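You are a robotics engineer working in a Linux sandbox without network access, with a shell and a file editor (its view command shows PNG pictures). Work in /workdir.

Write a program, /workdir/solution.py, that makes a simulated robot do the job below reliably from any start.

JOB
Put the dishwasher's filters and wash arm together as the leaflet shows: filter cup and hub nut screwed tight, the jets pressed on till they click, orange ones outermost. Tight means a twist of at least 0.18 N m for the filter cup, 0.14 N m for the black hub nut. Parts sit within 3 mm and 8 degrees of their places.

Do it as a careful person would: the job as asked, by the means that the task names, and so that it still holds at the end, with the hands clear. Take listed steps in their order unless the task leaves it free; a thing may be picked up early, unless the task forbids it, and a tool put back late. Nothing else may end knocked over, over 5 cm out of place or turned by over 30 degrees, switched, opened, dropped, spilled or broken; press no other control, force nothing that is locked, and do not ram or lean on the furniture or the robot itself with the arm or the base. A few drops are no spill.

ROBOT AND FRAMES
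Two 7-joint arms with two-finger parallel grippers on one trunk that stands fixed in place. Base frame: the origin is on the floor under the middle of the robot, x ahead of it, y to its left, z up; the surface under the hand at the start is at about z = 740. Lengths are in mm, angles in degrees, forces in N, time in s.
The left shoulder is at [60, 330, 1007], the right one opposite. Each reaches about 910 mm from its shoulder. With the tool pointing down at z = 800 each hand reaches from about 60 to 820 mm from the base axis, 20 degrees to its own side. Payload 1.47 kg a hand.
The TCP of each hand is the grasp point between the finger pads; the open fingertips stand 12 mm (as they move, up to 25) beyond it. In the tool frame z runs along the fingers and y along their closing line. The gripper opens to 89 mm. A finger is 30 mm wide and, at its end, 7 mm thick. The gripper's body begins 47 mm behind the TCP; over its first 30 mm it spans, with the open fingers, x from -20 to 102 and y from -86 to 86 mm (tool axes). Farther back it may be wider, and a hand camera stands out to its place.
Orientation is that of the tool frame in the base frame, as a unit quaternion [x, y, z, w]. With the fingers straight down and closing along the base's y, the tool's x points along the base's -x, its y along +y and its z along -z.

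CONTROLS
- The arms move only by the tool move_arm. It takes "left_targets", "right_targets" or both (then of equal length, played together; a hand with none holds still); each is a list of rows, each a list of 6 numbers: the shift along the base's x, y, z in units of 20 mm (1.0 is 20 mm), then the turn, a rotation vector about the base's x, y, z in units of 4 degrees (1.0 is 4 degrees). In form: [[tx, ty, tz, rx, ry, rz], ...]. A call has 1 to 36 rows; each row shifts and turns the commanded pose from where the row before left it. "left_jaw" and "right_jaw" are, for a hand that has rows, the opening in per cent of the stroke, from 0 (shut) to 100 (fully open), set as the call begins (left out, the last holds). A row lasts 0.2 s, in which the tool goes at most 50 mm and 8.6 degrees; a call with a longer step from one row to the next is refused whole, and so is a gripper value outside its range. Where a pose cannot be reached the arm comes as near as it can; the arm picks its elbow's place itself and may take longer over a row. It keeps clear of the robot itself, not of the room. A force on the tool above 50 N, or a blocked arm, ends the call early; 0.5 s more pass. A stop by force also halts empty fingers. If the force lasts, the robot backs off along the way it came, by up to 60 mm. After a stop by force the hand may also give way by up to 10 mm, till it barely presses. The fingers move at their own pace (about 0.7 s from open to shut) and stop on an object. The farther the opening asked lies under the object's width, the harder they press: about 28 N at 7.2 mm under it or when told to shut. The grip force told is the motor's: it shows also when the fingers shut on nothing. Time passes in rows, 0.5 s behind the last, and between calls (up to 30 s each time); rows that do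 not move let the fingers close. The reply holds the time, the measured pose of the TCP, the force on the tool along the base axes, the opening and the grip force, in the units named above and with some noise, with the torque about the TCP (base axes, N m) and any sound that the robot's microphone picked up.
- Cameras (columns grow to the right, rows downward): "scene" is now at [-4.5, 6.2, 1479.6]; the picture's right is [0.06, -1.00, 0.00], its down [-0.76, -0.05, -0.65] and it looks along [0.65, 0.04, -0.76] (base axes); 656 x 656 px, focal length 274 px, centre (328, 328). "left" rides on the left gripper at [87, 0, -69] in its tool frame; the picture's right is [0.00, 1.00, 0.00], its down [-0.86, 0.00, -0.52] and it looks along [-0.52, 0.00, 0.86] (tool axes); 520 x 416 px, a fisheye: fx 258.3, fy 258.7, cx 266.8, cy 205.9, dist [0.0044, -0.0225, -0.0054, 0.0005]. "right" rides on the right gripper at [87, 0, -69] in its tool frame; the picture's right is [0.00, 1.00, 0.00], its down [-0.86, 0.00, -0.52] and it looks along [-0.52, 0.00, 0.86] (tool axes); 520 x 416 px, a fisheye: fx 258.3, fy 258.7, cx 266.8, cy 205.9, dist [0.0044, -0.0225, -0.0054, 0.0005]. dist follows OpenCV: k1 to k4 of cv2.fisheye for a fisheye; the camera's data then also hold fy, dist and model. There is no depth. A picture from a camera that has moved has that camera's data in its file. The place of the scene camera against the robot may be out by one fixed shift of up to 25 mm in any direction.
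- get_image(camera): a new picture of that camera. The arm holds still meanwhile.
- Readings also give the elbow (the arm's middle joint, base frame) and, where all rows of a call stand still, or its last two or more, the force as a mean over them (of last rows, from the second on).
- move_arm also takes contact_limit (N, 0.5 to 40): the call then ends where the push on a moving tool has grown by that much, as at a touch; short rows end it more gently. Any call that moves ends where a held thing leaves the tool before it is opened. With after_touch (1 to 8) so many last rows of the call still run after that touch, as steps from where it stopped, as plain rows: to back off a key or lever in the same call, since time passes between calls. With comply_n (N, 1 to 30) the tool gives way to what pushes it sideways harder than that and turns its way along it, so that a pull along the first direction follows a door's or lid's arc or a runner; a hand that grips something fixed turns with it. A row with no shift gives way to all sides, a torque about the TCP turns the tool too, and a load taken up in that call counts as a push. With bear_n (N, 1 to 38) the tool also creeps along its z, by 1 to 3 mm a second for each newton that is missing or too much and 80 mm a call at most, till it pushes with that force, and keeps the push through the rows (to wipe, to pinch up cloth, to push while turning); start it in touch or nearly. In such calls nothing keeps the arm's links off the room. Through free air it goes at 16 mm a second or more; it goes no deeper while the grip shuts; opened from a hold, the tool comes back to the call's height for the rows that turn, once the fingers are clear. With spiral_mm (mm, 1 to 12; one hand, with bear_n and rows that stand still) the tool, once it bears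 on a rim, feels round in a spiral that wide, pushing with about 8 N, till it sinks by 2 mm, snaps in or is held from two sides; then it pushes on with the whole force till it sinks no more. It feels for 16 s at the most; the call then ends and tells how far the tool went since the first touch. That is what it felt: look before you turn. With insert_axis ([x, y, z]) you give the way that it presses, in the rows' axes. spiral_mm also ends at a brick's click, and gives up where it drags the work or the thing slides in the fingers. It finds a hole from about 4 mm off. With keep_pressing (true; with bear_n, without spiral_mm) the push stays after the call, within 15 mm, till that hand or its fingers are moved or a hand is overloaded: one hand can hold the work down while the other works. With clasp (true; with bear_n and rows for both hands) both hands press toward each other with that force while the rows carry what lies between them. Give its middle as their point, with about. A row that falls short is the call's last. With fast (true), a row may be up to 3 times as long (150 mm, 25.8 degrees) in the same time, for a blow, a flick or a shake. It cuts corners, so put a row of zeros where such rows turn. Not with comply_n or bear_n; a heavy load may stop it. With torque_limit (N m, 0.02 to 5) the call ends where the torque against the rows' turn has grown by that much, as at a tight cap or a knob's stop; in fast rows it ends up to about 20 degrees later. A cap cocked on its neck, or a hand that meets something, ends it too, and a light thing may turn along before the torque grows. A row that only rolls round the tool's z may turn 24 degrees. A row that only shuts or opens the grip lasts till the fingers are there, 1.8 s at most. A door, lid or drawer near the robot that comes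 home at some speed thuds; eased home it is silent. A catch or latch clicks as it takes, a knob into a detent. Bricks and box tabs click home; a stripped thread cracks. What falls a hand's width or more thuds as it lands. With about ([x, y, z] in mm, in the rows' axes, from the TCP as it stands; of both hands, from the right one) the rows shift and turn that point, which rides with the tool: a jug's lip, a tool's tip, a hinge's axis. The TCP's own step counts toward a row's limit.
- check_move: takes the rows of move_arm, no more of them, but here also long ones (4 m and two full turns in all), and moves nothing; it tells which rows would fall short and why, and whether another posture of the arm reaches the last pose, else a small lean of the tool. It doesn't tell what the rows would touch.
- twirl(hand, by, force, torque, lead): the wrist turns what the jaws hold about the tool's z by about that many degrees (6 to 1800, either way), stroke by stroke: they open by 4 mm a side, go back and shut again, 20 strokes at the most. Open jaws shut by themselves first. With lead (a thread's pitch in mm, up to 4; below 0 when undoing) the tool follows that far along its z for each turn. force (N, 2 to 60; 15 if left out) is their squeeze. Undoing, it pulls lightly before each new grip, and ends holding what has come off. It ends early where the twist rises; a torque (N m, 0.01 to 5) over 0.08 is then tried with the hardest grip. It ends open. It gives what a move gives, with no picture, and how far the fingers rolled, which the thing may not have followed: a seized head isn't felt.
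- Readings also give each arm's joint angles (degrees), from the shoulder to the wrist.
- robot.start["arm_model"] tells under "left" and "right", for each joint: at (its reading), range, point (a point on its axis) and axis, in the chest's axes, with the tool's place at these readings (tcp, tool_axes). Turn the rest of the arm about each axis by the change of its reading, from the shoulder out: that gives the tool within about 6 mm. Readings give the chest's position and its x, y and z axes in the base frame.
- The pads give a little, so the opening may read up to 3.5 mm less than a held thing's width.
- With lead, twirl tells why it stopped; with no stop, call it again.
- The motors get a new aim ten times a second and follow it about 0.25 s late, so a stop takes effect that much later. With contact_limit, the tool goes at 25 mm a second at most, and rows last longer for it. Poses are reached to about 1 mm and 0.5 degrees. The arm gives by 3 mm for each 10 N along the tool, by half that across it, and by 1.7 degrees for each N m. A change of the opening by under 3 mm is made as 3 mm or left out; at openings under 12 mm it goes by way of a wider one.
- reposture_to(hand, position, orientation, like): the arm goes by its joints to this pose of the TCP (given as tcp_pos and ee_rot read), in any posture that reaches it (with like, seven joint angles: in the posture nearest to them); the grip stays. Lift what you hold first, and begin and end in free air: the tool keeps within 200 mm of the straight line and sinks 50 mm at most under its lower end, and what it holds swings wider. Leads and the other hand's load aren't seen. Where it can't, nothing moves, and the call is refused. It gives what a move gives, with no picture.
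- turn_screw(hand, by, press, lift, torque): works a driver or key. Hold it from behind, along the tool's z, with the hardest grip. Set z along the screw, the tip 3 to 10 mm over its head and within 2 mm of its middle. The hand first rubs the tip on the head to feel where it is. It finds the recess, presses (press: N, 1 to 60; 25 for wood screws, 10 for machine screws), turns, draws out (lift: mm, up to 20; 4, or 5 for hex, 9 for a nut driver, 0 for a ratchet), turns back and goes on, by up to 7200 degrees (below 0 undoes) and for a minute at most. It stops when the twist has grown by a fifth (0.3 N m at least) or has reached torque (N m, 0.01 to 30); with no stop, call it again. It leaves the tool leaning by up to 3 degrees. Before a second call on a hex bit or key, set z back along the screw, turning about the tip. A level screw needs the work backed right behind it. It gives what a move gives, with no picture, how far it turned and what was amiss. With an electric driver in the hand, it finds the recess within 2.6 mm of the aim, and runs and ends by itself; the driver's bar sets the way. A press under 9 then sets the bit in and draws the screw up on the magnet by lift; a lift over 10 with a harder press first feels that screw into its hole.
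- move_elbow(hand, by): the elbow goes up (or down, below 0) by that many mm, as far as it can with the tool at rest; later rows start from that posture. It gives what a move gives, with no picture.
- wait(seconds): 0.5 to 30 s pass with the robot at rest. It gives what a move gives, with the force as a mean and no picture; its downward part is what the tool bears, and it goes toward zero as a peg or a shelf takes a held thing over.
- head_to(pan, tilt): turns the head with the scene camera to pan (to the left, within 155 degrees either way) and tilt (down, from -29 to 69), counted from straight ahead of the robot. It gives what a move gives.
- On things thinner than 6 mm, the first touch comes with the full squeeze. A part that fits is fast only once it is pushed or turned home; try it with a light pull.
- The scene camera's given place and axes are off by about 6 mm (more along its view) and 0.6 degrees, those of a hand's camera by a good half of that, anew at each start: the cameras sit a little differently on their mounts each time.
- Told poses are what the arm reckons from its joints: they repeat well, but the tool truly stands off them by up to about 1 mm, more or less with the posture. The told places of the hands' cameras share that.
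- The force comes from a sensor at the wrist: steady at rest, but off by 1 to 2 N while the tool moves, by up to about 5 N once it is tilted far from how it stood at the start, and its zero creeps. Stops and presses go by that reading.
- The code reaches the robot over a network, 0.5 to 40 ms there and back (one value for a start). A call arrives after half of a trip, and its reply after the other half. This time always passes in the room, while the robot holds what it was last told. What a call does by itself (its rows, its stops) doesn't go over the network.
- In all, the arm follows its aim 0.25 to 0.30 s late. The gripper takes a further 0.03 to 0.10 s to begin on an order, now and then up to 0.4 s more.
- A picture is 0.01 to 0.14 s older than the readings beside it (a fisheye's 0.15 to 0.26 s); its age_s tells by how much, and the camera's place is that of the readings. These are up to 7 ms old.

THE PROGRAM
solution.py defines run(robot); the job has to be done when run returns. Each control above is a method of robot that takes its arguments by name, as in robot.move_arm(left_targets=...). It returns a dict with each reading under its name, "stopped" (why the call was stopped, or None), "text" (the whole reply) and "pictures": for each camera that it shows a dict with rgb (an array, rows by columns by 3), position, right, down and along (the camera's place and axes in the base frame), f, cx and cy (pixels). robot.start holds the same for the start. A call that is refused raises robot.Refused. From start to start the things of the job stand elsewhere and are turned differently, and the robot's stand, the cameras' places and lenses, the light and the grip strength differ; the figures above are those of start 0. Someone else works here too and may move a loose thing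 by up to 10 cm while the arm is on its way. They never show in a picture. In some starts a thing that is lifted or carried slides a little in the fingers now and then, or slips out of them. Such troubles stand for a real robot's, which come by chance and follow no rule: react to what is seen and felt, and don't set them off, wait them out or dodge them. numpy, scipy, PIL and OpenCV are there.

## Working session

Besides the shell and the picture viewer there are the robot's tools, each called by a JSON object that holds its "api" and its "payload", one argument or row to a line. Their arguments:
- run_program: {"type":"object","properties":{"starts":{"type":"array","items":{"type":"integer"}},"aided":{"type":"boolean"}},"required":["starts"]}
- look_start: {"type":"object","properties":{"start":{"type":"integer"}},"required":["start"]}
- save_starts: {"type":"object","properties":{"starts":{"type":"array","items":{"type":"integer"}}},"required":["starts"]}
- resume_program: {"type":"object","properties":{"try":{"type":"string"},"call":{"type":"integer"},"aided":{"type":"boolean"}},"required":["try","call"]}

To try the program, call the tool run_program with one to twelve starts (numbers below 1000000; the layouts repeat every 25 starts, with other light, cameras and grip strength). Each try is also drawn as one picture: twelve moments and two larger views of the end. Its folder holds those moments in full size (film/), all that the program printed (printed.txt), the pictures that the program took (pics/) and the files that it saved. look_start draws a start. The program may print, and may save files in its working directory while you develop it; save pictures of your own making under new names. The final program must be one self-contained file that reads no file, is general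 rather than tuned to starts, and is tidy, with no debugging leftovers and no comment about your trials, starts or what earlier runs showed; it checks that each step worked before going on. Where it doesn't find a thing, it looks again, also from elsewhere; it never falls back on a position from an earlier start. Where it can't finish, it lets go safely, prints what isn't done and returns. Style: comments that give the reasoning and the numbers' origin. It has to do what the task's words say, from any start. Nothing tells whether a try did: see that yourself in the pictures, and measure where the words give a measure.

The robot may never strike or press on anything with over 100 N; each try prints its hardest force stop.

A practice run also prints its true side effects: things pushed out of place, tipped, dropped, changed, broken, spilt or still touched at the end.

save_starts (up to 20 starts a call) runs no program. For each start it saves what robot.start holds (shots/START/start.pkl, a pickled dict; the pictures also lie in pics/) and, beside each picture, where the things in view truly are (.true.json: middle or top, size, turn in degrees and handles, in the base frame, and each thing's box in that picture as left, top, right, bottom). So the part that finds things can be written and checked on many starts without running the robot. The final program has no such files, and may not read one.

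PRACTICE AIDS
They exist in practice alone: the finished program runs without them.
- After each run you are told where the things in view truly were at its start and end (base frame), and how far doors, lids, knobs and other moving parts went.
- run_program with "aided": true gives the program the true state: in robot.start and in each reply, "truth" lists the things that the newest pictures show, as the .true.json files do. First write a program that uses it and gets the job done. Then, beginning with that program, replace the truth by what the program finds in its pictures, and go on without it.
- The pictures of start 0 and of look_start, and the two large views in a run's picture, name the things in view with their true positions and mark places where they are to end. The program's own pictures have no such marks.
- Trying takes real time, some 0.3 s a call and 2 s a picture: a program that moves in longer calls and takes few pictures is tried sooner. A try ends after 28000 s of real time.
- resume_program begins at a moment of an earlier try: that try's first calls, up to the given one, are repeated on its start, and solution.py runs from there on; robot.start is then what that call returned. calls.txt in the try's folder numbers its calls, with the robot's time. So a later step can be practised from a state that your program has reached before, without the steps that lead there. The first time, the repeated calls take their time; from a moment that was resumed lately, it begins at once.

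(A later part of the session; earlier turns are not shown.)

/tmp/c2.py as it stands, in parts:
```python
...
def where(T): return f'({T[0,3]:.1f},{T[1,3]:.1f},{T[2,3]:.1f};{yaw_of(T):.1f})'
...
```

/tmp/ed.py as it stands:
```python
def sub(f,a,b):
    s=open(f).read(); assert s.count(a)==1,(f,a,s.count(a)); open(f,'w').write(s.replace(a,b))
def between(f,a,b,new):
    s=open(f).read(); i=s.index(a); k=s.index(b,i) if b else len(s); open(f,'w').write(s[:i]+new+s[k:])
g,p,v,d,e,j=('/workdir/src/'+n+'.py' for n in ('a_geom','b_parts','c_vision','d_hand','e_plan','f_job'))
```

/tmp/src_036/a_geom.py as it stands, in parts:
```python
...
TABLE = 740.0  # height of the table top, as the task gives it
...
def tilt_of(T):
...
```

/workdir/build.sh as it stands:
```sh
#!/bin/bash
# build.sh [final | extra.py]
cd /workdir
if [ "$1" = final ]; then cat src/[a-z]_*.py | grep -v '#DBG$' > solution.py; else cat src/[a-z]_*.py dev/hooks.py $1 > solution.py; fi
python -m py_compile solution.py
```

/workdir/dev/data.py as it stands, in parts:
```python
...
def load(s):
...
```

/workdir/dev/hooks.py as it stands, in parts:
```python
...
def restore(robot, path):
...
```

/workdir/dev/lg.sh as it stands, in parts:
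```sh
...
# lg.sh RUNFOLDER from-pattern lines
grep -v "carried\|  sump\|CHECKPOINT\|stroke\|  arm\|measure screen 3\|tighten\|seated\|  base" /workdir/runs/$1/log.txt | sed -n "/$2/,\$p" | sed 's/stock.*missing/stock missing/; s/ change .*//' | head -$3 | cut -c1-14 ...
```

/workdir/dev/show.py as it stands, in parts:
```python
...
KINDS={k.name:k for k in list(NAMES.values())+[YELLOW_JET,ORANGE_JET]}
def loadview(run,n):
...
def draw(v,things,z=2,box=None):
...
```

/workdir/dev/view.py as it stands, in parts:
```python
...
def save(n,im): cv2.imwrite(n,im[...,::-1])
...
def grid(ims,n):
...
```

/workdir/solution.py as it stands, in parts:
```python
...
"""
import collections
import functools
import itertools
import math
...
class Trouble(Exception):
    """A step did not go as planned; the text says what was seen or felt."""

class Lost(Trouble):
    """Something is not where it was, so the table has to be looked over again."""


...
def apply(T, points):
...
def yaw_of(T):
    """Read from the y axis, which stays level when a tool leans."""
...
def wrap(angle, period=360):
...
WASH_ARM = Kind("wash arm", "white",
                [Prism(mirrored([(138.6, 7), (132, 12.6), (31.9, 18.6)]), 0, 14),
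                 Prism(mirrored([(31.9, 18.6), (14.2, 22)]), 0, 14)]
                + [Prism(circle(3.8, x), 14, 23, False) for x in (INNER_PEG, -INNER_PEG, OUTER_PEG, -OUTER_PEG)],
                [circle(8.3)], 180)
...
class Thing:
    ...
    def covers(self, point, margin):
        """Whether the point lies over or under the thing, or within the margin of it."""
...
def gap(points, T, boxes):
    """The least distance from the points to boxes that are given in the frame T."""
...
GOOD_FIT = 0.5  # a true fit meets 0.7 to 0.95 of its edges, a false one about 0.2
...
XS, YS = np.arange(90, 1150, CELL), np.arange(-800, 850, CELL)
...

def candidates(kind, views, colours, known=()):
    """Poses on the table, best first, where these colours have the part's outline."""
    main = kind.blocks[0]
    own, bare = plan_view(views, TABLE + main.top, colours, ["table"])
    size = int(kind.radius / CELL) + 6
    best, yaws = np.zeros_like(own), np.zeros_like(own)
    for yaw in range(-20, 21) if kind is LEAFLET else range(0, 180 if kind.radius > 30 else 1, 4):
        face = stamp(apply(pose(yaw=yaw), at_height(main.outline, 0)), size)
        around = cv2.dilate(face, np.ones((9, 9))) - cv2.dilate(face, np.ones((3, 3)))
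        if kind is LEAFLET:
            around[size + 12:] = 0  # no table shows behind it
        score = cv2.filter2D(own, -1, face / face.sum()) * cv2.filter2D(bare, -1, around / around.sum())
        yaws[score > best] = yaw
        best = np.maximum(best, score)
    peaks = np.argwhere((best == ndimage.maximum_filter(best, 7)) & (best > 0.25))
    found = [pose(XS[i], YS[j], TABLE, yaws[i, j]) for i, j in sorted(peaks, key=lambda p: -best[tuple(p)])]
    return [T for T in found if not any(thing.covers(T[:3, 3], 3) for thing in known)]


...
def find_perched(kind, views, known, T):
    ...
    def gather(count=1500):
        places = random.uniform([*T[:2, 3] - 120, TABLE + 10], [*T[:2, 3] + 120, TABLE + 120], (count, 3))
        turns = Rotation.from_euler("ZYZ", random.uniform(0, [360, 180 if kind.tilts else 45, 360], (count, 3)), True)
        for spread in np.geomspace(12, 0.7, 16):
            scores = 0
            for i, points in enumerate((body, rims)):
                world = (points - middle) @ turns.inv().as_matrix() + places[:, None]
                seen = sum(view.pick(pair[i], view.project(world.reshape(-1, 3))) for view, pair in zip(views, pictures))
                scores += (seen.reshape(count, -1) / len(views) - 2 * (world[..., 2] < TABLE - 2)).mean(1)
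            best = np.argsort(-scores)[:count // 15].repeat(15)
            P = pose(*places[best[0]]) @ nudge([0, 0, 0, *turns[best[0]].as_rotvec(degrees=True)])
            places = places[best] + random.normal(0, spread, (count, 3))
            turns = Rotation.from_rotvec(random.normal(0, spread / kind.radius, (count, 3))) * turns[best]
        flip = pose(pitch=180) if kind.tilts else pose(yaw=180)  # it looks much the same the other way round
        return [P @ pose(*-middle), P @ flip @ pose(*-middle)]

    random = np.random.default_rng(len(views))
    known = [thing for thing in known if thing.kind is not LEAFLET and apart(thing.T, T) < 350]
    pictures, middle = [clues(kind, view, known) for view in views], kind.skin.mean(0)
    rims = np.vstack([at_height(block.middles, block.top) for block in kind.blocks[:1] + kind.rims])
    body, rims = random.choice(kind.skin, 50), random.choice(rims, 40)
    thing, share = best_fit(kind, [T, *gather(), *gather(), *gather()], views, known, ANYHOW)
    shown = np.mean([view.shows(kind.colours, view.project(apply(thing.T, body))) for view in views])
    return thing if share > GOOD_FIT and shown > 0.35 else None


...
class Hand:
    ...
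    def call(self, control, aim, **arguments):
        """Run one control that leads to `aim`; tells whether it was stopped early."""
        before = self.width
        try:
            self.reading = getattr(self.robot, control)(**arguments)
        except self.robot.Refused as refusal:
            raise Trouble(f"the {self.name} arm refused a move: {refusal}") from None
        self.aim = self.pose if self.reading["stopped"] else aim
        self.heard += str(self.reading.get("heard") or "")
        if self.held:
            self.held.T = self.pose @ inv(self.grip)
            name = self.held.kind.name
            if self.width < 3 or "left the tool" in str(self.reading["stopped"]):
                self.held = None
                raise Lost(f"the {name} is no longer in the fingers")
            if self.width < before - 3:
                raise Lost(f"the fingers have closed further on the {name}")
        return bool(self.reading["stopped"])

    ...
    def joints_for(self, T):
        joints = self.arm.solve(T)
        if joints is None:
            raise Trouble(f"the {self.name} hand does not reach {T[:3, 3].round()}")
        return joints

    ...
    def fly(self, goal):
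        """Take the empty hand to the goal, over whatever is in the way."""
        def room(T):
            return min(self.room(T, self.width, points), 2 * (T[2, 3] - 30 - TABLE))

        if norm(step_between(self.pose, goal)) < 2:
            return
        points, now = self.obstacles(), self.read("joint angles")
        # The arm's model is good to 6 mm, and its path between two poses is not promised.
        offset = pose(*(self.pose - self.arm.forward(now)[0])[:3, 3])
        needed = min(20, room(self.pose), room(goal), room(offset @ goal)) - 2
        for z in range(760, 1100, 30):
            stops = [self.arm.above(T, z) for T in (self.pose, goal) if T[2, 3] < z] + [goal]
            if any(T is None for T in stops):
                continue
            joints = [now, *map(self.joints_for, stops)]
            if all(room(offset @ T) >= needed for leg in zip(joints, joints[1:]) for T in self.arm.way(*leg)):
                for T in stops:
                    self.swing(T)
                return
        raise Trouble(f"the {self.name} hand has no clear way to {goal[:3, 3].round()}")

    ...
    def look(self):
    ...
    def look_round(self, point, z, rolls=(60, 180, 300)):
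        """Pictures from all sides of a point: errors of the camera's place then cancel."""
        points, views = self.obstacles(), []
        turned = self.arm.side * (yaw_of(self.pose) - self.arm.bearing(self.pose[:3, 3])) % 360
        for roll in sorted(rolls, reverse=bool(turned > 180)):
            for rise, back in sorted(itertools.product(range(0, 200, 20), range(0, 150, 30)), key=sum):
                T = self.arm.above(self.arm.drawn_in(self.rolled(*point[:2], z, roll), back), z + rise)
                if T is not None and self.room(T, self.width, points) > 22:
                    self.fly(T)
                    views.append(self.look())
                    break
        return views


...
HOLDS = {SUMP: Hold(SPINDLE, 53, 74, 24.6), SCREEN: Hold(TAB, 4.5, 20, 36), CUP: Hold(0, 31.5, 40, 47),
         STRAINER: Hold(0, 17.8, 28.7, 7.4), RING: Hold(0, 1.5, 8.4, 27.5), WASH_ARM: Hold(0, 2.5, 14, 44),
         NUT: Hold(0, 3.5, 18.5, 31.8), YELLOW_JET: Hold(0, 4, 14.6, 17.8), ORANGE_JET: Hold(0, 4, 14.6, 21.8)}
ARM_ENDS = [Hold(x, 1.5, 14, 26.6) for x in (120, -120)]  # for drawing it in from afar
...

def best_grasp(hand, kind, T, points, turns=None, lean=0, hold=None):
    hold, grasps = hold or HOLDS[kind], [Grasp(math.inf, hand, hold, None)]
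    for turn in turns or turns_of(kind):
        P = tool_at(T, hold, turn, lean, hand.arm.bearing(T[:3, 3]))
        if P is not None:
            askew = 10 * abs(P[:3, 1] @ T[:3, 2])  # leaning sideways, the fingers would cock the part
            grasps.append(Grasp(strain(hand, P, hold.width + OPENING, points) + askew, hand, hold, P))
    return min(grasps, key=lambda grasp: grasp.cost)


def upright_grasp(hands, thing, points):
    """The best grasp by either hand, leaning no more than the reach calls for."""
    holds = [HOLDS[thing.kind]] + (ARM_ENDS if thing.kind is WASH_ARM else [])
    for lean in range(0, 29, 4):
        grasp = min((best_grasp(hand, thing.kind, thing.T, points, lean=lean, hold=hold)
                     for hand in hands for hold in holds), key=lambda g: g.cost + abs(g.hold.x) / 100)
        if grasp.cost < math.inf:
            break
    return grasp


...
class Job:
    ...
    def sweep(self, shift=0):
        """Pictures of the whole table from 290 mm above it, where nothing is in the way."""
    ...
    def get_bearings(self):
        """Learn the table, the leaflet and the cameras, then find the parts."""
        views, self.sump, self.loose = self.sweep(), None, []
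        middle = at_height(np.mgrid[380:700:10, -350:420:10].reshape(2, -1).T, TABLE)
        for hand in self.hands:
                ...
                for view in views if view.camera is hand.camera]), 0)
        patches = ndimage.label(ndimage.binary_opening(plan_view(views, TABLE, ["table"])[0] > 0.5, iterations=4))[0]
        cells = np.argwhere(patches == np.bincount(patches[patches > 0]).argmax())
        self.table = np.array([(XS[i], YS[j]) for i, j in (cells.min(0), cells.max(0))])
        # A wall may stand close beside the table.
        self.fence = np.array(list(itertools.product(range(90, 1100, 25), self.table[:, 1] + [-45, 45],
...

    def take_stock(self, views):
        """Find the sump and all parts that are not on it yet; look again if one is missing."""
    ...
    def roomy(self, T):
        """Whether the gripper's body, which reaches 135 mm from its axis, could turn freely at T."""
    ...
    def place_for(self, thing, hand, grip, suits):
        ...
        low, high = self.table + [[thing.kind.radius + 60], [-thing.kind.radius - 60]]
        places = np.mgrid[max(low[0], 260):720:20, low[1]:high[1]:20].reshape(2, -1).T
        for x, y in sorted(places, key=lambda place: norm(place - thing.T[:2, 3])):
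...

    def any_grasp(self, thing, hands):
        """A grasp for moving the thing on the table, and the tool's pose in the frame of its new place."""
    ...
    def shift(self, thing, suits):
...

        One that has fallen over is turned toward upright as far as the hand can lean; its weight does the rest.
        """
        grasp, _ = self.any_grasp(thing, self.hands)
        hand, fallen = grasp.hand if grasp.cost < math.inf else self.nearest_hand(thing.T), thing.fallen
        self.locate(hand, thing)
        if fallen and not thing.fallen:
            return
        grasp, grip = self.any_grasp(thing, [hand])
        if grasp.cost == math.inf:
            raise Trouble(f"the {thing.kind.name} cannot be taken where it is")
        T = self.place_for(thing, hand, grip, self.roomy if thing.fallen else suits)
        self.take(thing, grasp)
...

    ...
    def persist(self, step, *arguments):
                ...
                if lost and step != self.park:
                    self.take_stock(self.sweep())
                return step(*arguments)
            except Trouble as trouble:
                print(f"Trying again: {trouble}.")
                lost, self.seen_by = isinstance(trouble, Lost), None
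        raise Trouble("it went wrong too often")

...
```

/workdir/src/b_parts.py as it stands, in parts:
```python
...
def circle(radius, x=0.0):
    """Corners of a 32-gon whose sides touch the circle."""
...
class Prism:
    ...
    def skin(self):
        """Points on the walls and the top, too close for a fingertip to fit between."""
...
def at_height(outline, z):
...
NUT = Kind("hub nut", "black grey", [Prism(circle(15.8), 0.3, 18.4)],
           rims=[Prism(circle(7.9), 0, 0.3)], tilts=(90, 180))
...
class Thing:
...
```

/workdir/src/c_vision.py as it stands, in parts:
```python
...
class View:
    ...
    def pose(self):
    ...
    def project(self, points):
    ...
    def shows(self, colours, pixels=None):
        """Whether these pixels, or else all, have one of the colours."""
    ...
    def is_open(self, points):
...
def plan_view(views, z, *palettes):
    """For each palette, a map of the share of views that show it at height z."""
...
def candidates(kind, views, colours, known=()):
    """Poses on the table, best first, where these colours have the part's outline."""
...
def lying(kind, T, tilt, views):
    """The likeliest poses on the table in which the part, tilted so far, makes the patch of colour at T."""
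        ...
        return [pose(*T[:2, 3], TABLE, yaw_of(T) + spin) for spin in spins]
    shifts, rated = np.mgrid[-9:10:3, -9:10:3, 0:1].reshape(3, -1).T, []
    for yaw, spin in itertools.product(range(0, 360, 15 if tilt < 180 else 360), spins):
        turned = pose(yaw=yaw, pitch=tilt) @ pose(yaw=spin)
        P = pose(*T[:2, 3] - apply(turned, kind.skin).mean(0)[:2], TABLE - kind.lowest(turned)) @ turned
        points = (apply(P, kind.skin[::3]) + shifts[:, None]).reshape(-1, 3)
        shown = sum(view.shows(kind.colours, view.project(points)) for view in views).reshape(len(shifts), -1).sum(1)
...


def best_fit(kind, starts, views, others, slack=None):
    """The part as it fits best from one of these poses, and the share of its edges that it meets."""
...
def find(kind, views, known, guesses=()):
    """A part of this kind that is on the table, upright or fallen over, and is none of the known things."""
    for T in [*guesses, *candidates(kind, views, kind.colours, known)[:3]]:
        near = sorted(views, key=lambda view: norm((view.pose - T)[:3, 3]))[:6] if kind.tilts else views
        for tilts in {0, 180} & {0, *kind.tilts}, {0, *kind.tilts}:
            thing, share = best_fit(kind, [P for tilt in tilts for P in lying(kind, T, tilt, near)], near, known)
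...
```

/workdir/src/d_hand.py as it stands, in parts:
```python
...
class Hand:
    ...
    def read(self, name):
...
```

View /tmp/a.png

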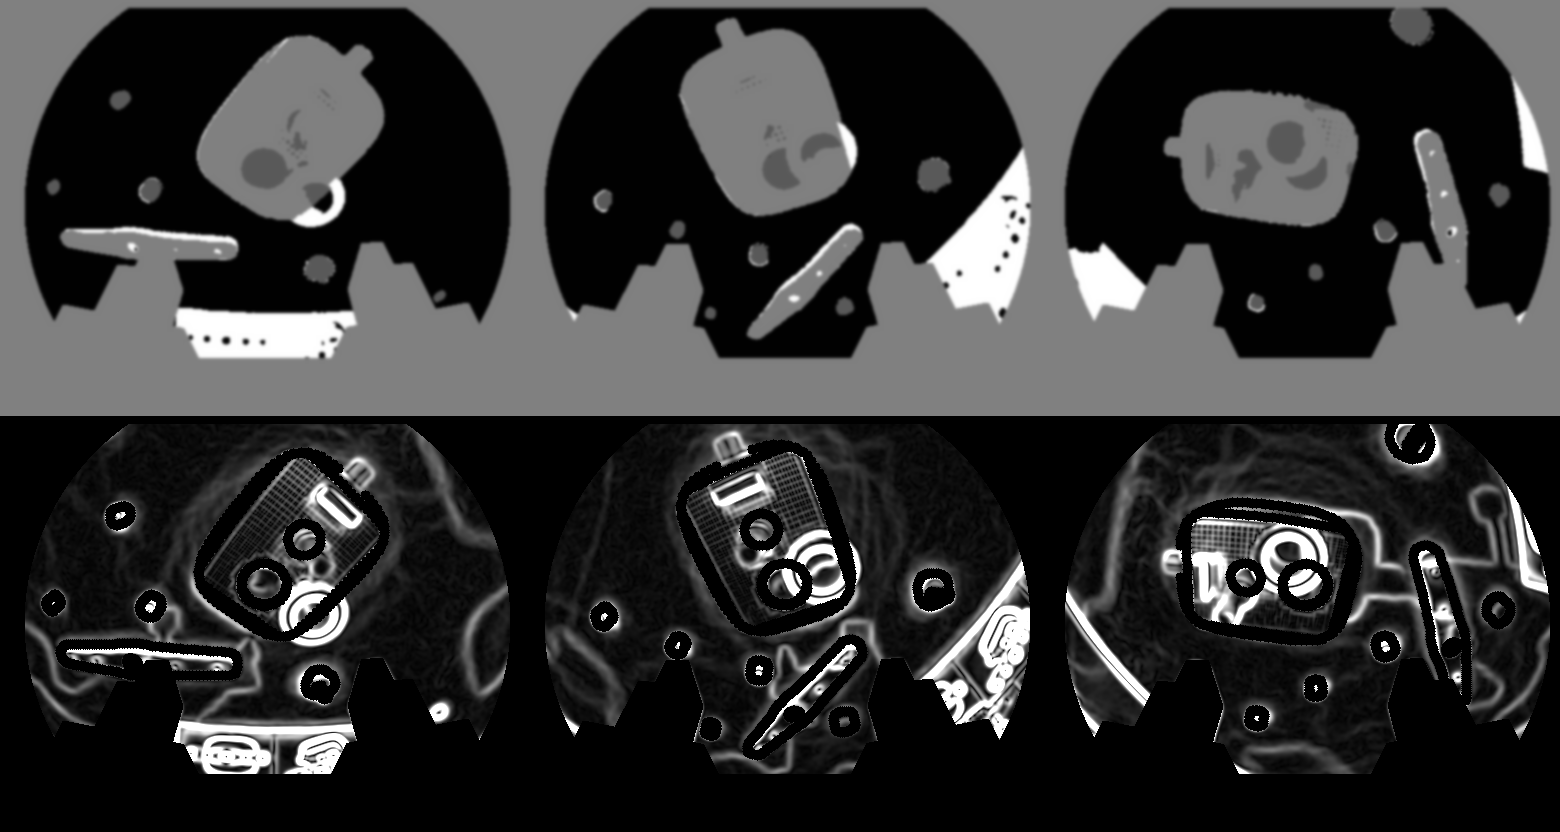

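```bash
cd /workdir; grep -h perched runs/037_*/log.txt | awk '{k=$3; for(i=4;i<=NF;i++) if($i ~ /^[01]\.[0-9]+$/){print k,$i,$(i+1),$NF; break}}' | sort | awk '{a[$1]=a[$1]" "$2"/"$3"@"int($4)} END{for(k in a) print k":"a[k]}' | cut -c1-900; grep -n "TROUBLE\|DROP\|shift\|stock\|perched" runs/037_start2/log.txt | sed 's/stock.*missing/stock missing/' | cut -c1-150 | sed -n 1,60p
```

```text
screen: 0.74/0.91@22 0.83/0.97@22 0.90/0.82@8 0.91/0.85@8 0.92/0.83@8 0.92/0.84@8 0.92/0.88@8 0.93/0.84@8 0.94/0.79@8 0.94/0.81@8 0.94/0.83@8 0.94/0.85@8 0.95/0.79@8 0.95/0.87@10 0.95/0.87@8 0.96/0.85@8 0.97/0.75@8 0.97/0.85@8 0.99/0.83@8 0.99/0.84@11 1.00/0.91@0
strainer: 0.39/0.86@130 0.39/0.87@132 0.40/0.86@131 0.40/0.86@135 0.40/0.86@139 0.41/0.87@132 0.41/0.87@136 0.42/0.86@135 0.42/0.87@135 0.42/0.88@135 0.43/0.85@135 0.43/0.87@136 0.44/0.86@135 0.47/0.87@135 0.92/0.79@1
yellow: 0.44/0.00@173 0.54/0.00@77
hub: 0.37/0.77@43 0.49/0.51@112 0.60/0.54@78
filter: 0.46/0.95@109 0.49/0.79@92 0.52/0.80@94 0.52/0.93@94 0.55/0.76@90 0.55/0.79@79 0.56/0.74@88 0.75/0.74@0 0.90/0.81@0 0.93/0.78@0
wash: 0.84/0.91@0
4: 187.4 stock missing []
7: 198.3 shift sump left 0.00 (610.9,62.6,740.3;-0.7) to (415.9,15.5,818.2;-15.7) leans 0.00 0.00
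19: 281.5 DROP screen off 17.92 (415.1,45.7,870.1;-60.6)
20: 284.6 TROUBLE the screen is no longer in the fingers
21: 411.0   perched screen 0.99 0.84 (527.9,89.6,749.8;-74.0) tilt 11.26
22: 431.7   perched yellow jet 0.54 0.00 (405.6,9.6,778.9;-169.7) tilt 77.54
23: 550.8   perched yellow jet 0.44 0.00 (537.5,36.9,765.7;-40.1) tilt 173.41
24: 550.8 stock missing ['yellow jet']
25: 565.2   perched screen 0.95 0.87 (527.8,89.5,749.9;-74.0) tilt 10.95
27: 565.2 shift screen left 10.95 (527.8,89.5,749.9;-74.0) to (565.4,39.4,769.1;106.0) leans 10.95 0.00
31: 598.0   perched screen 0.95 0.79 (549.2,89.0,747.9;-75.7) tilt 8.44
33: 610.8   perched screen 0.97 0.75 (549.3,88.6,747.8;-75.7) tilt 8.56
35: 610.8 shift screen left 8.56 (549.3,88.6,747.8;-75.7) to (563.9,39.0,769.1;104.3) leans 8.56 0.00
39: 641.5   perched screen 0.94 0.81 (548.6,89.2,748.0;-75.9) tilt 8.53
41: 654.0   perched screen 0.99 0.83 (548.6,89.0,747.9;-75.8) tilt 8.51
43: 654.0 shift screen left 8.51 (548.6,89.0,747.9;-75.8) to (563.7,39.0,769.1;104.2) leans 8.51 0.00
47: 685.5   perched screen 0.94 0.79 (549.4,89.9,747.8;-77.6) tilt 8.50
49: 698.3   perched screen 0.97 0.85 (549.4,89.9,747.6;-77.6) tilt 8.42
51: 698.3 shift screen left 8.42 (549.4,89.9,747.6;-77.6) to (586.6,51.3,769.1;132.4) leans 8.42 0.00
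55: 731.5   perched screen 0.90 0.82 (548.9,89.6,747.9;-48.0) tilt 8.64
57: 744.1   perched screen 0.94 0.83 (548.9,89.6,747.9;-48.0) tilt 8.75
59: 744.1 shift screen left 8.75 (548.9,89.6,747.9;-48.0) to (586.3,51.1,769.1;132.0) leans 8.75 0.00
63: 776.4   perched screen 0.92 0.84 (550.7,89.5,747.8;-48.2) tilt 8.64
65: 788.7   perched screen 0.92 0.88 (550.8,89.5,747.7;-48.3) tilt 8.60
67: 788.7 shift screen left 8.60 (550.8,89.5,747.7;-48.3) to (586.2,50.9,769.1;131.7) leans 8.60 0.00
71: 820.2   perched screen 0.96 0.85 (549.5,89.2,747.8;-49.0) tilt 8.54
73: 820.2 TROUBLE the screen cannot be brought into a position to be taken
74: 832.8   perched screen 0.95 0.87 (549.7,89.4,747.5;-49.0) tilt 8.52
76: 832.8 shift screen left 8.52 (549.7,89.4,747.5;-49.0) to (585.6,50.4,769.1;131.0) leans 8.52 0.00
80: 865.4   perched screen 0.93 0.84 (548.7,89.9,747.8;-48.9) tilt 8.46
82: 878.2   perched screen 0.94 0.85 (548.8,90.2,747.7;-48.9) tilt 8.45
84: 878.2 shift screen left 8.45 (548.8,90.2,747.7;-48.9) to (585.7,50.5,769.1;131.1) leans 8.45 0.00
88: 910.3   perched screen 0.92 0.83 (549.6,90.5,747.6;-48.7) tilt 8.31
90: 922.9   perched screen 0.91 0.85 (549.6,90.5,747.4;-48.7) tilt 8.26
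92: 922.9 shift screen left 8.26 (549.6,90.5,747.4;-48.7) to (585.9,50.6,769.1;131.3) leans 8.26 0.00
115:1064.0 DROP filter cup off 40.64 (404.1,99.9,800.8;-60.7)
116:1067.3 TROUBLE the filter cup is no longer in the fingers
117:1192.4   perched filter cup 0.93 0.78 (403.8,99.8,782.3;164.5) tilt 0.43
118:1192.4 stock missing []
119:1206.8   perched filter cup 0.90 0.81 (404.1,100.0,782.2;26.4) tilt 0.49
121:1206.8 shift filter cup left 0.49 (404.1,100.0,782.2;26.4) to (400.0,172.1,794.9;146.4) leans 0.49 0.00
156:1403.4 DROP strainer off 0.00 (391.3,61.2,812.0;-61.0)
157:1406.5 TROUBLE the strainer is no longer in the fingers
158:1533.2   perched strainer 0.92 0.79 (391.6,60.8,779.9;-61.3) tilt 1.00
159:1533.2 stock missing []
169:1591.6 DROP bearing ring off 17.97 (428.7,29.9,870.2;-61.2)
170:1594.7 TROUBLE the bearing ring is no longer in the fingers
171:1690.9 stock missing []
193:1829.6 DROP wash arm off 36.18 (433.6,-15.8,870.8;-61.1)
194:1832.8 TROUBLE the wash arm is no longer in the fingers
195:1933.5 stock missing []
197:1956.4 shift wash arm left 0.00 (509.9,-18.6,739.9;79.5) to (638.1,8.9,766.6;139.5) leans 0.00 0.00
225:2115.1 DROP hub nut off 79.44 (391.3,-59.1,870.4;-61.1)
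226:2118.4 TROUBLE the hub nut is no longer in the fingers
227:2246.4   perched hub nut 0.49 0.51 (368.3,-128.6,758.7;-114.0) tilt 112.55
228:2273.8   perched hub nut 0.37 0.77 (184.7,-129.0,762.0;-29.4) tilt 43.10
229:2283.5 TROUBLE the left arm refused a move: it found no way there; nothing moved
230:2283.5 TROUBLE no hub nut is to be seen
231:2399.6   perched hub nut 0.60 0.54 (374.2,-107.3,755.1;-116.4) tilt 78.15
232:2399.6 stock missing []
```

```bash
cd /workdir; grep -n "pic \|perched hub\|locate hub" runs/037_start2/trace.txt | grep -B6 "hub nut" | cut -c1-120 | head -40; echo; grep -n "pic \|perched hub\|locate hub\|shift hub" runs/037_start10/trace.txt | grep -B3 "hub nut" | cut -c1-130 | head -36
```

```text
1798:         pic 381
1801:         pic 382
1804:         pic 383
1811:         pic 384
1814:         pic 385
1817:         pic 386
1818:2096.2   locate hub nut (356.7,-165.2,740.0;-1.2) tilt 0.00 moved 0.10
--
1923:         pic 412
1926:         pic 413
1929:         pic 414
1932:         pic 415
1935:         pic 416
1938:         pic 417
1939:2246.4   perched hub nut 0.49 0.51 (368.3,-128.6,758.7;-114.0) tilt 112.55
1943:         pic 418
1946:         pic 419
1949:         pic 420
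1952:         pic 421
1955:         pic 422
1958:         pic 423
1959:2273.8   perched hub nut 0.37 0.77 (184.7,-129.0,762.0;-29.4) tilt 43.10
--
2041:         pic 448
2044:         pic 449
2047:         pic 450
2050:         pic 451
2053:         pic 452
2056:         pic 453
2057:2399.6   perched hub nut 0.60 0.54 (374.2,-107.3,755.1;-116.4) tilt 78.15
2062:         pic 454
2065:         pic 455
2068:         pic 456
2069:2422.1   locate hub nut (374.8,-106.5,755.7;-106.6) tilt 86.70 moved 1.02
2075:         pic 457
2114:         pic 458
2117:         pic 459
2120:         pic 460
2121:2479.2   locate hub nut (298.1,-136.2,739.8;-1.4) tilt 0.00 moved 4.53
2125:         pic 461

1309:         pic 298
1312:         pic 299
1317:         pic 300
1318:1606.9   locate hub nut (420.7,18.0,739.8;-6.3) tilt 0.00 moved 0.46
--
1431:         pic 326
1434:         pic 327
1438:         pic 328
1439:1762.3   locate hub nut (484.0,58.2,758.6;-0.9) tilt 180.00 moved 0.53
1440:1762.3 shift hub nut left 180.00 (484.0,58.2,758.6;-0.9) to (500.0,-35.1,774.9;-120.9) leans 10.00 62.00
--
1477:         pic 330
1480:         pic 331
1483:         pic 332
1484:1811.8   locate hub nut (494.1,-37.0,754.9;57.3) tilt 85.66 moved 11.40
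1487:         pic 333
1490:         pic 334
1493:         pic 335
1494:1823.0   locate hub nut (494.1,-37.1,755.4;58.5) tilt 87.40 moved 0.07
1495:1823.0 shift hub nut left 87.40 (494.1,-37.1,755.4;58.5) to (500.0,-35.1,768.6;58.5) leans 10.00 10.00
--
1514:         pic 337
1517:         pic 338
1520:         pic 339
1521:1854.3   locate hub nut (498.0,-37.8,755.0;56.9) tilt 86.34 moved 0.52
1523:         pic 340
1526:         pic 341
1529:         pic 342
1530:1864.8   locate hub nut (498.0,-38.0,755.0;57.4) tilt 86.64 moved 0.21
1531:1864.8 shift hub nut left 86.64 (498.0,-38.0,755.0;57.4) to (500.0,-35.1,768.6;57.4) leans 10.00 10.00
--
1549:         pic 344
1552:         pic 345
1555:         pic 346
1556:1890.9   locate hub nut (498.0,-38.2,755.1;57.9) tilt 86.40 moved 0.08
1558:         pic 347
```

```bash
cd /workdir; cat > /tmp/c4.py <<'E'
import sys; sys.argv.append('x'); exec(open('/tmp/c2.py').read())
ims=[]
for run,ns,P in (('037_start2',range(454,457),(375,-106,756)),('037_start2',range(384,387),(357,-165,750)),('037_start10',range(330,333),(494,-37,755)),('037_start10',range(326,329),(484,58,752))):
    for n in ns:
        v=loadview(run,n); u=v.project(np.array([P]))[0].astype(int); u=np.clip(u,[45,45],[475,371])
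        v.rgb*=1.6
        ims.append(draw(v,[],3,(u[0]-45,u[1]-45,u[0]+45,u[1]+45)))
save('/tmp/a.png',grid(ims,6))
E
python /tmp/c4.py
```

```text
(no output)
```

View /tmp/a.png

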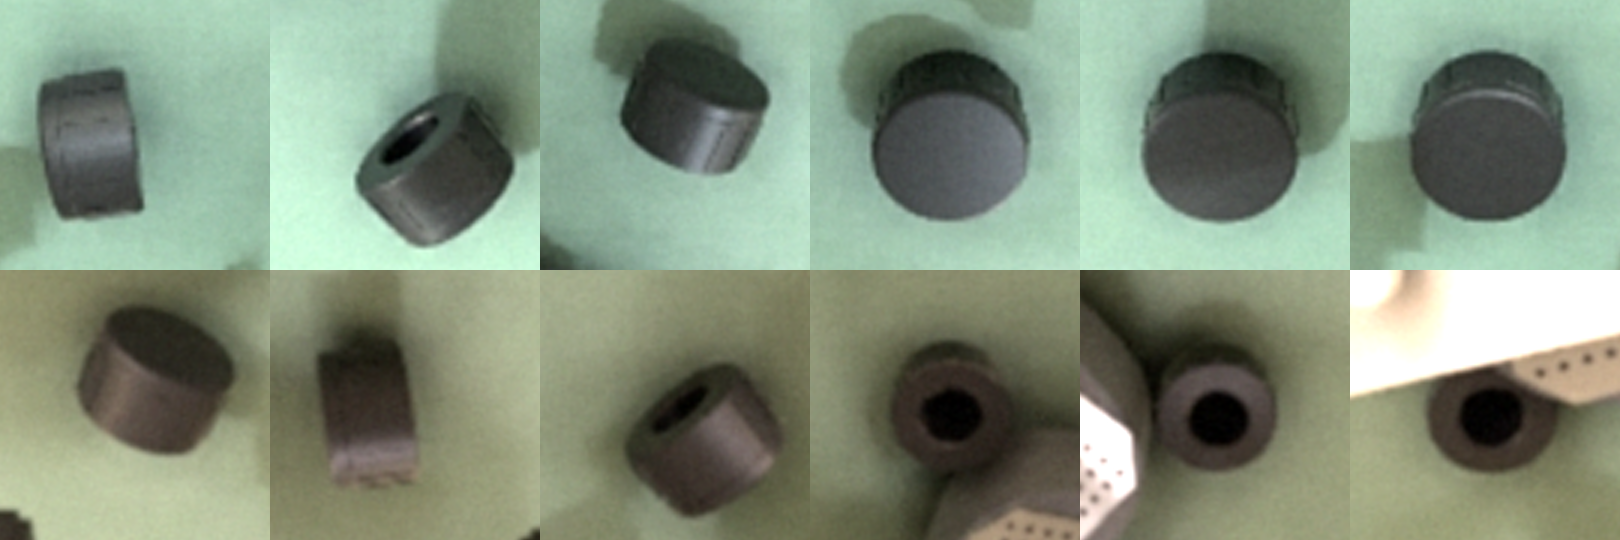

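```bash
cd /workdir; cat > /tmp/c5.py <<'E'
import sys; sys.argv.append('x'); exec(open('/tmp/c2.py').read())
d=pickle.load(open('/workdir/runs/037_start2/cp_7.pkl','rb'))
known=[Thing(KINDS[n],T) for n,T in d['fixed']+d['mounted']+d['loose'] if n!='hub nut']
print(d['table'],[ (t.kind.name,where(t.T)) for t in known])
vs=[loadview('037_start2',n) for n in range(388,412)]
C=candidates(NUT,vs,NUT.colours,known); print([where(T) for T in C])
for T in C[:3]:
    near=sorted(vs,key=lambda view: norm((view.pose-T)[:3,3]))[:6]
    for tilt in (0,90,180):
        th,s=best_fit(NUT,lying(NUT,T,tilt,near),near,known); print(tilt,round(s,2),where(th.T),round(tilt_of(th.T)))
own,bare=plan_view(vs,TABLE+18.4,NUT.colours,['table'])
im=np.dstack([own*255,bare*255,own*0]).astype('u1')[:200,130:400]
T=pose(375,-106,756); near=sorted(vs,key=lambda view: norm((view.pose-T)[:3,3]))[:6]
ims=[]
for v in near:
    u=v.project(T[None,:3,3])[0].astype(int); u=np.clip(u,[45,45],[475,371]); ims.append(draw(v,[],3,(u[0]-45,u[1]-45,u[0]+45,u[1]+45)))
save('/tmp/a.png',np.hstack([cv2.resize(im[::-1,::-1],(729,540)),grid(ims,3)]))
E
python /tmp/c5.py
```

```text
[[ 168. -572.]
 [1035.  754.]] [('sump', '(409.7,29.1,740.2;-61.2)'), ('leaflet', '(768.0,58.0,740.0;-6.0)'), ('screen', '(409.7,29.1,780.2;-61.2)'), ('filter cup', '(391.8,61.5,754.2;-61.2)'), ('strainer', '(391.6,60.4,779.2;-61.5)'), ('bearing ring', '(416.9,16.0,814.2;-61.2)'), ('wash arm', '(417.4,15.8,823.4;-61.2)'), ('yellow jet', '(662.2,-86.3,740.6;8.2)'), ('yellow jet', '(468.9,67.3,740.0;1.8)'), ('orange jet', '(552.6,-44.5,740.3;9.6)'), ('orange jet', '(457.6,-167.6,739.8;-5.6)')]
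['(372.0,-113.0,740.0;0.0)', '(174.0,-341.0,740.0;0.0)', '(174.0,97.0,740.0;0.0)', '(885.0,-551.0,740.0;0.0)', '(174.0,46.0,740.0;0.0)', '(174.0,295.0,740.0;0.0)', '(174.0,-233.0,740.0;0.0)', '(174.0,-299.0,740.0;0.0)', '(174.0,4.0,740.0;0.0)', '(171.0,373.0,740.0;0.0)', '(174.0,-200.0,740.0;0.0)', '(174.0,163.0,740.0;0.0)', '(174.0,340.0,740.0;0.0)', '(174.0,235.0,740.0;0.0)', '(171.0,-395.0,740.0;0.0)', '(174.0,-125.0,740.0;0.0)', '(174.0,-44.0,740.0;0.0)', '(174.0,-251.0,740.0;0.0)', '(174.0,-98.0,740.0;0.0)', '(174.0,-23.0,740.0;0.0)', '(174.0,-146.0,740.0;0.0)', '(174.0,-74.0,740.0;0.0)', '(174.0,124.0,740.0;0.0)', '(663.0,-548.0,740.0;0.0)', '(942.0,-548.0,740.0;0.0)', '(171.0,409.0,740.0;0.0)', '(864.0,-548.0,740.0;0.0)', '(780.0,-548.0,740.0;0.0)']
0 0.45 (372.6,-113.7,740.4;-21.5) 0
90 0.38 (385.1,-126.5,755.7;155.0) 85
180 0.24 (371.6,-118.3,758.7;-6.3) 180
0 0.04 (173.6,-339.3,740.0;1.1) 0
90 0.22 (158.5,-353.3,755.9;6.8) 97
180 0.09 (161.2,-350.9,758.5;-0.0) 180
0 0.03 (173.6,95.5,740.0;-2.8) 0
90 0.31 (161.3,97.9,755.8;-0.6) 117
180 0.12 (168.1,103.1,758.4;-0.3) 180
```

View /tmp/a.png

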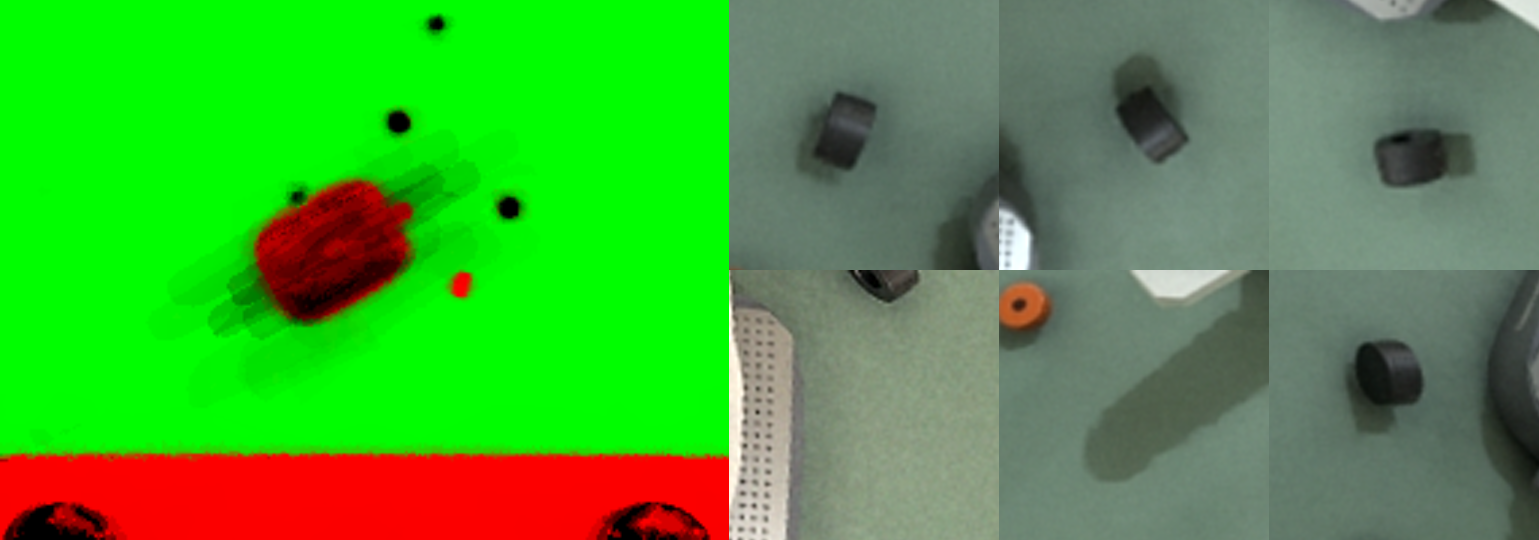

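```bash
cd /workdir; cat > /tmp/e2.py <<'E'
exec(open('/tmp/ed.py').read())
# candidates only on the table
sub(v,'''def candidates(kind, views, colours, known=()):''','''def table_top(bare):
    """The outline of the largest patch in a map of the table's colour."""
    patches = ndimage.label(ndimage.binary_opening(bare > 0.5, iterations=4))[0]
    i, j = np.nonzero(patches == np.bincount(patches[patches > 0], minlength=1).argmax())
    return cv2.convexHull(np.c_[XS[i], YS[j]].astype(np.float32))[:, 0]


def candidates(kind, views, colours, known=()):''')
sub(v,'''    return [T for T in found if not any(thing.covers(T[:3, 3], 3) for thing in known)]''',
'''    edge = table_top(bare)
    return [T for T in found if cv2.pointPolygonTest(edge, T[:2, 3].tolist(), True) > 25
            and not any(thing.covers(T[:3, 3], 3) for thing in known)]''')
between(j,'''        patches = ndimage.label(''','''        # A wall may stand''','''        edge = table_top(plan_view(views, TABLE, ["table"])[0])
        self.table = np.array([edge.min(0), edge.max(0)], float)
''')
# the swarm stays near T
sub(v,'''        places = random.uniform([*T[:2, 3] - 120, TABLE + 10], [*T[:2, 3] + 120, TABLE + 120], (count, 3))
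''','''        bounds = [*T[:2, 3] - 120, TABLE + 4], [*T[:2, 3] + 120, TABLE + 120]
        places = random.uniform(*bounds, (count, 3))
''')
sub(v,'''places = places[best] + random.normal(0, spread, (count, 3))''','''places = np.clip(places[best] + random.normal(0, spread, (count, 3)), *bounds)''')
sub(v,'''    return thing if share > GOOD_FIT and shown > 0.35 else None''','''    return thing if share > 0.6 and shown > 0.35 else None  # of so many poses, a false one can meet half its edges''')
# views that cannot be reached are left out
sub(d,'''            raise Trouble(f"the {self.name} arm refused a move: {refusal}") from None''','''            raise NoWay(f"the {self.name} arm refused a move: {refusal}") from None''')
sub(d,'''        raise Trouble(f"the {self.name} hand has no clear way to''','''        raise NoWay(f"the {self.name} hand has no clear way to''')
sub(d,'''            raise Trouble(f"the {self.name} hand does not reach''','''            raise NoWay(f"the {self.name} hand does not reach''')
sub(d,'''                    self.fly(T)
                    views.append(self.look())
                    break
''','''                    with contextlib.suppress(NoWay):  # then it is tried from higher up or farther back
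                        self.fly(T)
                        views.append(self.look())
                        break
''')
sub(g,'import collections\n','import collections\nimport contextlib\n')
sub(g,'''class Lost(Trouble):''','''class NoWay(Trouble):
    """A hand cannot get to a pose, and has not set out for it."""


class Lost(Trouble):''')
sub(j,'''                    self.take_stock(self.sweep())
''','''                    self.take_stock(self.sweep())
                    lost = False
''')
sub(j,'''lost, self.seen_by = isinstance(trouble, Lost), None''','''lost, self.seen_by = lost or isinstance(trouble, Lost), None''')
# a fallen part goes to a new place, and is turned
sub(j,'''        One that has fallen over is turned toward upright as far as the hand can lean; its weight does the rest.
        """
''','''        One that has fallen over is turned toward upright as far as the hand can lean; its weight does the rest.
        """
        def anew(T):
            """Off whatever it may lie on, and turned, which opens other grasps if it needs one more."""
            return (self.roomy(T) and gap(apply(thing.T, thing.kind.skin), T, thing.kind.boxes) > 25
                    and abs(wrap(yaw_of(T @ grip) - yaw_of(grasp.T))) > 50)

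''')
sub(j,'''grip, self.roomy if thing.fallen else suits)''','''grip, anew if thing.fallen else suits)''')
sub(j,'''np.mgrid[max(low[0], 260):720:20''','''np.mgrid[max(low[0], 330):720:20''')
# off-centre grasps beside a wall
sub(e,'''def best_grasp(hand, kind, T, points, turns=None, lean=0, hold=None):''','''def best_grasp(hand, kind, T, points, turns=None, lean=0, hold=None, aside=0):''')
sub(e,'''        if P is not None:
            askew''','''        if P is not None:
            P = P @ pose(aside)
            askew''')
between(e,'''    """The best grasp by either hand, leaning''','''        if grasp.cost < math.inf:''','''    """The best grasp by either hand. It leans no more than the reach calls for; a part
    that stands against another is taken near the edge of the pads."""
    holds = [HOLDS[thing.kind]] + (ARM_ENDS if thing.kind is WASH_ARM else [])
    for lean, aside in [(lean, 0) for lean in range(0, 29, 4)] + [(0, 6), (0, -6), (0, 10), (0, -10)]:
        grasp = min((best_grasp(hand, thing.kind, thing.T, points, lean=lean, hold=hold, aside=aside)
                     for hand in hands for hold in holds), key=lambda g: g.cost + abs(g.hold.x) / 100)
''')
E
python /tmp/e2.py; ./build.sh; grep -n "pic \|TROUBLE\|DROP" runs/037_start2/trace.txt | grep -A3 "DROP hub" | cut -c1-100; sed -i 's/range(388,412)/range(390,412)/; s/^C=cand.*/C=candidates(NUT,vs,NUT.colours,known); print([where(T) for T in C])/' /tmp/c5.py; python /tmp/c5.py | tail -n +3; python /tmp/c3.py | head -3
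cat > /tmp/c6.py <<'E'
import sys,pickle,types; sys.path.insert(0,'/workdir'); import os; os.chdir('/tmp')
from solution import *
import solution as S
st=pickle.load(open('/workdir/shots/2/start.pkl','rb')); robot=types.SimpleNamespace(start=st)
job=S.restore(robot,'/workdir/runs/037_start2/cp_9.pkl')
for t in job.loose:
    t0=time.time(); g,grip=job.any_grasp(t,job.hands); print(t.kind.name,where(t.T),g.cost,g.hand.name,g.T is not None and (where(g.T),apply(inv(g.T),t.T[:3,3])),time.time()-t0)
E
python /tmp/c6.py
```

```text
1837:2115.1 DROP hub nut off 79.44 (391.3,-59.1,870.4;-61.1)
1841:2118.4 TROUBLE the hub nut is no longer in the fingers
1848:         pic 388
1851:         pic 389
['(372.0,-113.0,740.0;0.0)']
0 0.45 (372.6,-113.7,740.4;-21.5) 0
90 0.38 (385.1,-126.5,755.7;155.0) 85
180 0.24 (371.6,-118.3,758.7;-6.3) 180
  perched filter cup 0.87 0.72 (515.2,2.3,782.0;43.0) tilt 0.37
4.9 s
truth fit 0.16120906801007556 (523.1,15.9,778.3;30.6)Traceback (most recent call last):
  File "/tmp/c6.py", line 5, in <module>
    job=S.restore(robot,'/workdir/runs/037_start2/cp_9.pkl')
  File "/workdir/solution.py", line 1709, in restore
    d = pickle.load(open(path, 'rb')); robot.start['arm_model'] = d['model']; job = Job(robot)
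                    ~~~~^^^^^^^^^^^^
FileNotFoundError: [Errno 2] No such file or directory: '/workdir/runs/037_start2/cp_9.pkl'
```

```bash
cd /workdir; cat > /tmp/e3.py <<'E'
exec(open('/tmp/ed.py').read())
sub(v,'''        near = sorted(views, key=lambda view: norm((view.pose - T)[:3, 3]))[:6] if kind.tilts else views
''','''        near = views
        if kind.tilts:  # a small part; the lens's dark rim could be taken for it
            around = apply(pose(*T[:3, 3]), at_height(circle(kind.radius + 15), 10))
            near = sorted(views, key=lambda view: norm((view.pose - T)[:3, 3]) / (view.is_open(around).mean() + 0.01))[:6]
''')
E
python /tmp/e3.py; ./build.sh; cat >> /tmp/c5.py <<'E'
f=find(NUT,vs,known); print('find',f and (where(f.T),tilt_of(f.T)))
T=C[0]; around = apply(pose(*T[:3, 3]), at_height(circle(30), 10))
near = sorted(vs, key=lambda view: norm((view.pose - T)[:3, 3]) / (view.is_open(around).mean() + 0.01))[:6]
for tilt in (0,90,180):
    L=lying(NUT,T,tilt,near); th,s=best_fit(NUT,L,near,known); print(tilt,round(s,2),where(th.T),round(tilt_of(th.T)),[round(yaw_of(P)) for P in L])
E
python /tmp/c5.py | tail -4; ls runs/037_start2/cp*; sed -i 's/cp_9/cp_8/' /tmp/c6.py; python /tmp/c6.py
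```

```text
find None
0 0.45 (372.5,-115.2,741.2;5.3) 0 [0]
90 0.42 (387.3,-121.9,755.6;160.1) 86 [15, 180, -165, -150, 30, 165]
180 0.26 (372.2,-117.6,759.1;7.9) 180 [0]
runs/037_start2/cp_1.pkl
runs/037_start2/cp_2.pkl
runs/037_start2/cp_3.pkl
runs/037_start2/cp_4.pkl
runs/037_start2/cp_5.pkl
runs/037_start2/cp_6.pkl
runs/037_start2/cp_7.pkl
runs/037_start2/cp_8.pkl
yellow jet (662.4,-86.2,740.6;-3.7) 0.6660075271487911 right ('(662.4,-86.2,769.9;86.3)', array([-0. ,  0. , 29.3])) 0.11269497871398926
yellow jet (468.9,67.1,740.0;-3.4) 1.7854972740713702 left ('(477.9,71.6,769.3;-153.4)', array([-10. ,   0. ,  29.3])) 0.523453950881958
orange jet (552.8,-44.3,740.4;-12.1) 0.13078976778082052 right ('(552.8,-44.3,769.7;-177.1)', array([ 0.  ,  0.  , 29.27])) 0.06977200508117676
orange jet (457.8,-167.6,739.6;-9.7) 0.12261704319596511 right ('(457.8,-167.6,768.9;80.3)', array([-0.  , -0.  , 29.27])) 0.06148695945739746
```

```bash
cd /workdir; cat > /tmp/e4.py <<'E'
exec(open('/tmp/ed.py').read())
sub(v,'''    shifts, rated = np.mgrid[-9:10:3, -9:10:3, 0:1].reshape(3, -1).T, []
''','''    shifts, rated = np.mgrid[-9:10:3, -9:10:3, 0:1].reshape(3, -1).T, []
    core = 0.85 * kind.skin[::3] + 0.15 * kind.waist  # well within the outline, if the pose is right
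''')
sub(v,'''apply(P, kind.skin[::3]) + shifts''','''apply(P, core) + shifts''')
E
python /tmp/e4.py; ./build.sh; cat >> /tmp/c5.py <<'E'
P=pose(374.8,-106.5,755.7,-106.6,90); th,s=best_fit(NUT,[P],near,known); print('truth',s,where(th.T))
ims=[]
for v in near:
    u=v.project(P[None,:3,3])[0].astype(int); u=np.clip(u,[30,30],[490,386]); box=(u[0]-30,u[1]-30,u[0]+30,u[1]+30); ims.append(draw(v,[Thing(NUT,P)],4,box))
for v in near:
    u=v.project(P[None,:3,3])[0].astype(int); u=np.clip(u,[30,30],[490,386]); m=(v.shows(NUT.colours)*255).astype('u1')[u[1]-30:u[1]+30,u[0]-30:u[0]+30]; ims.append(np.dstack([cv2.resize(m,None,fx=4,fy=4,interpolation=0)]*3))
save('/tmp/a.png',grid(ims,6))
E
python /tmp/c5.py | tail -5
```

```text
find ('(369.7,-124.8,755.7;73.9)', 92.53611688047513)
0 0.45 (372.5,-115.2,741.2;5.3) 0 [0]
90 0.76 (369.7,-124.8,755.7;73.9) 93 [60, 75, -120, -105, 90, -150]
180 0.3 (372.2,-115.8,759.5;2.8) 180 [0]
truth 0.8132911392405063 (374.9,-106.8,755.2;-106.0)
```

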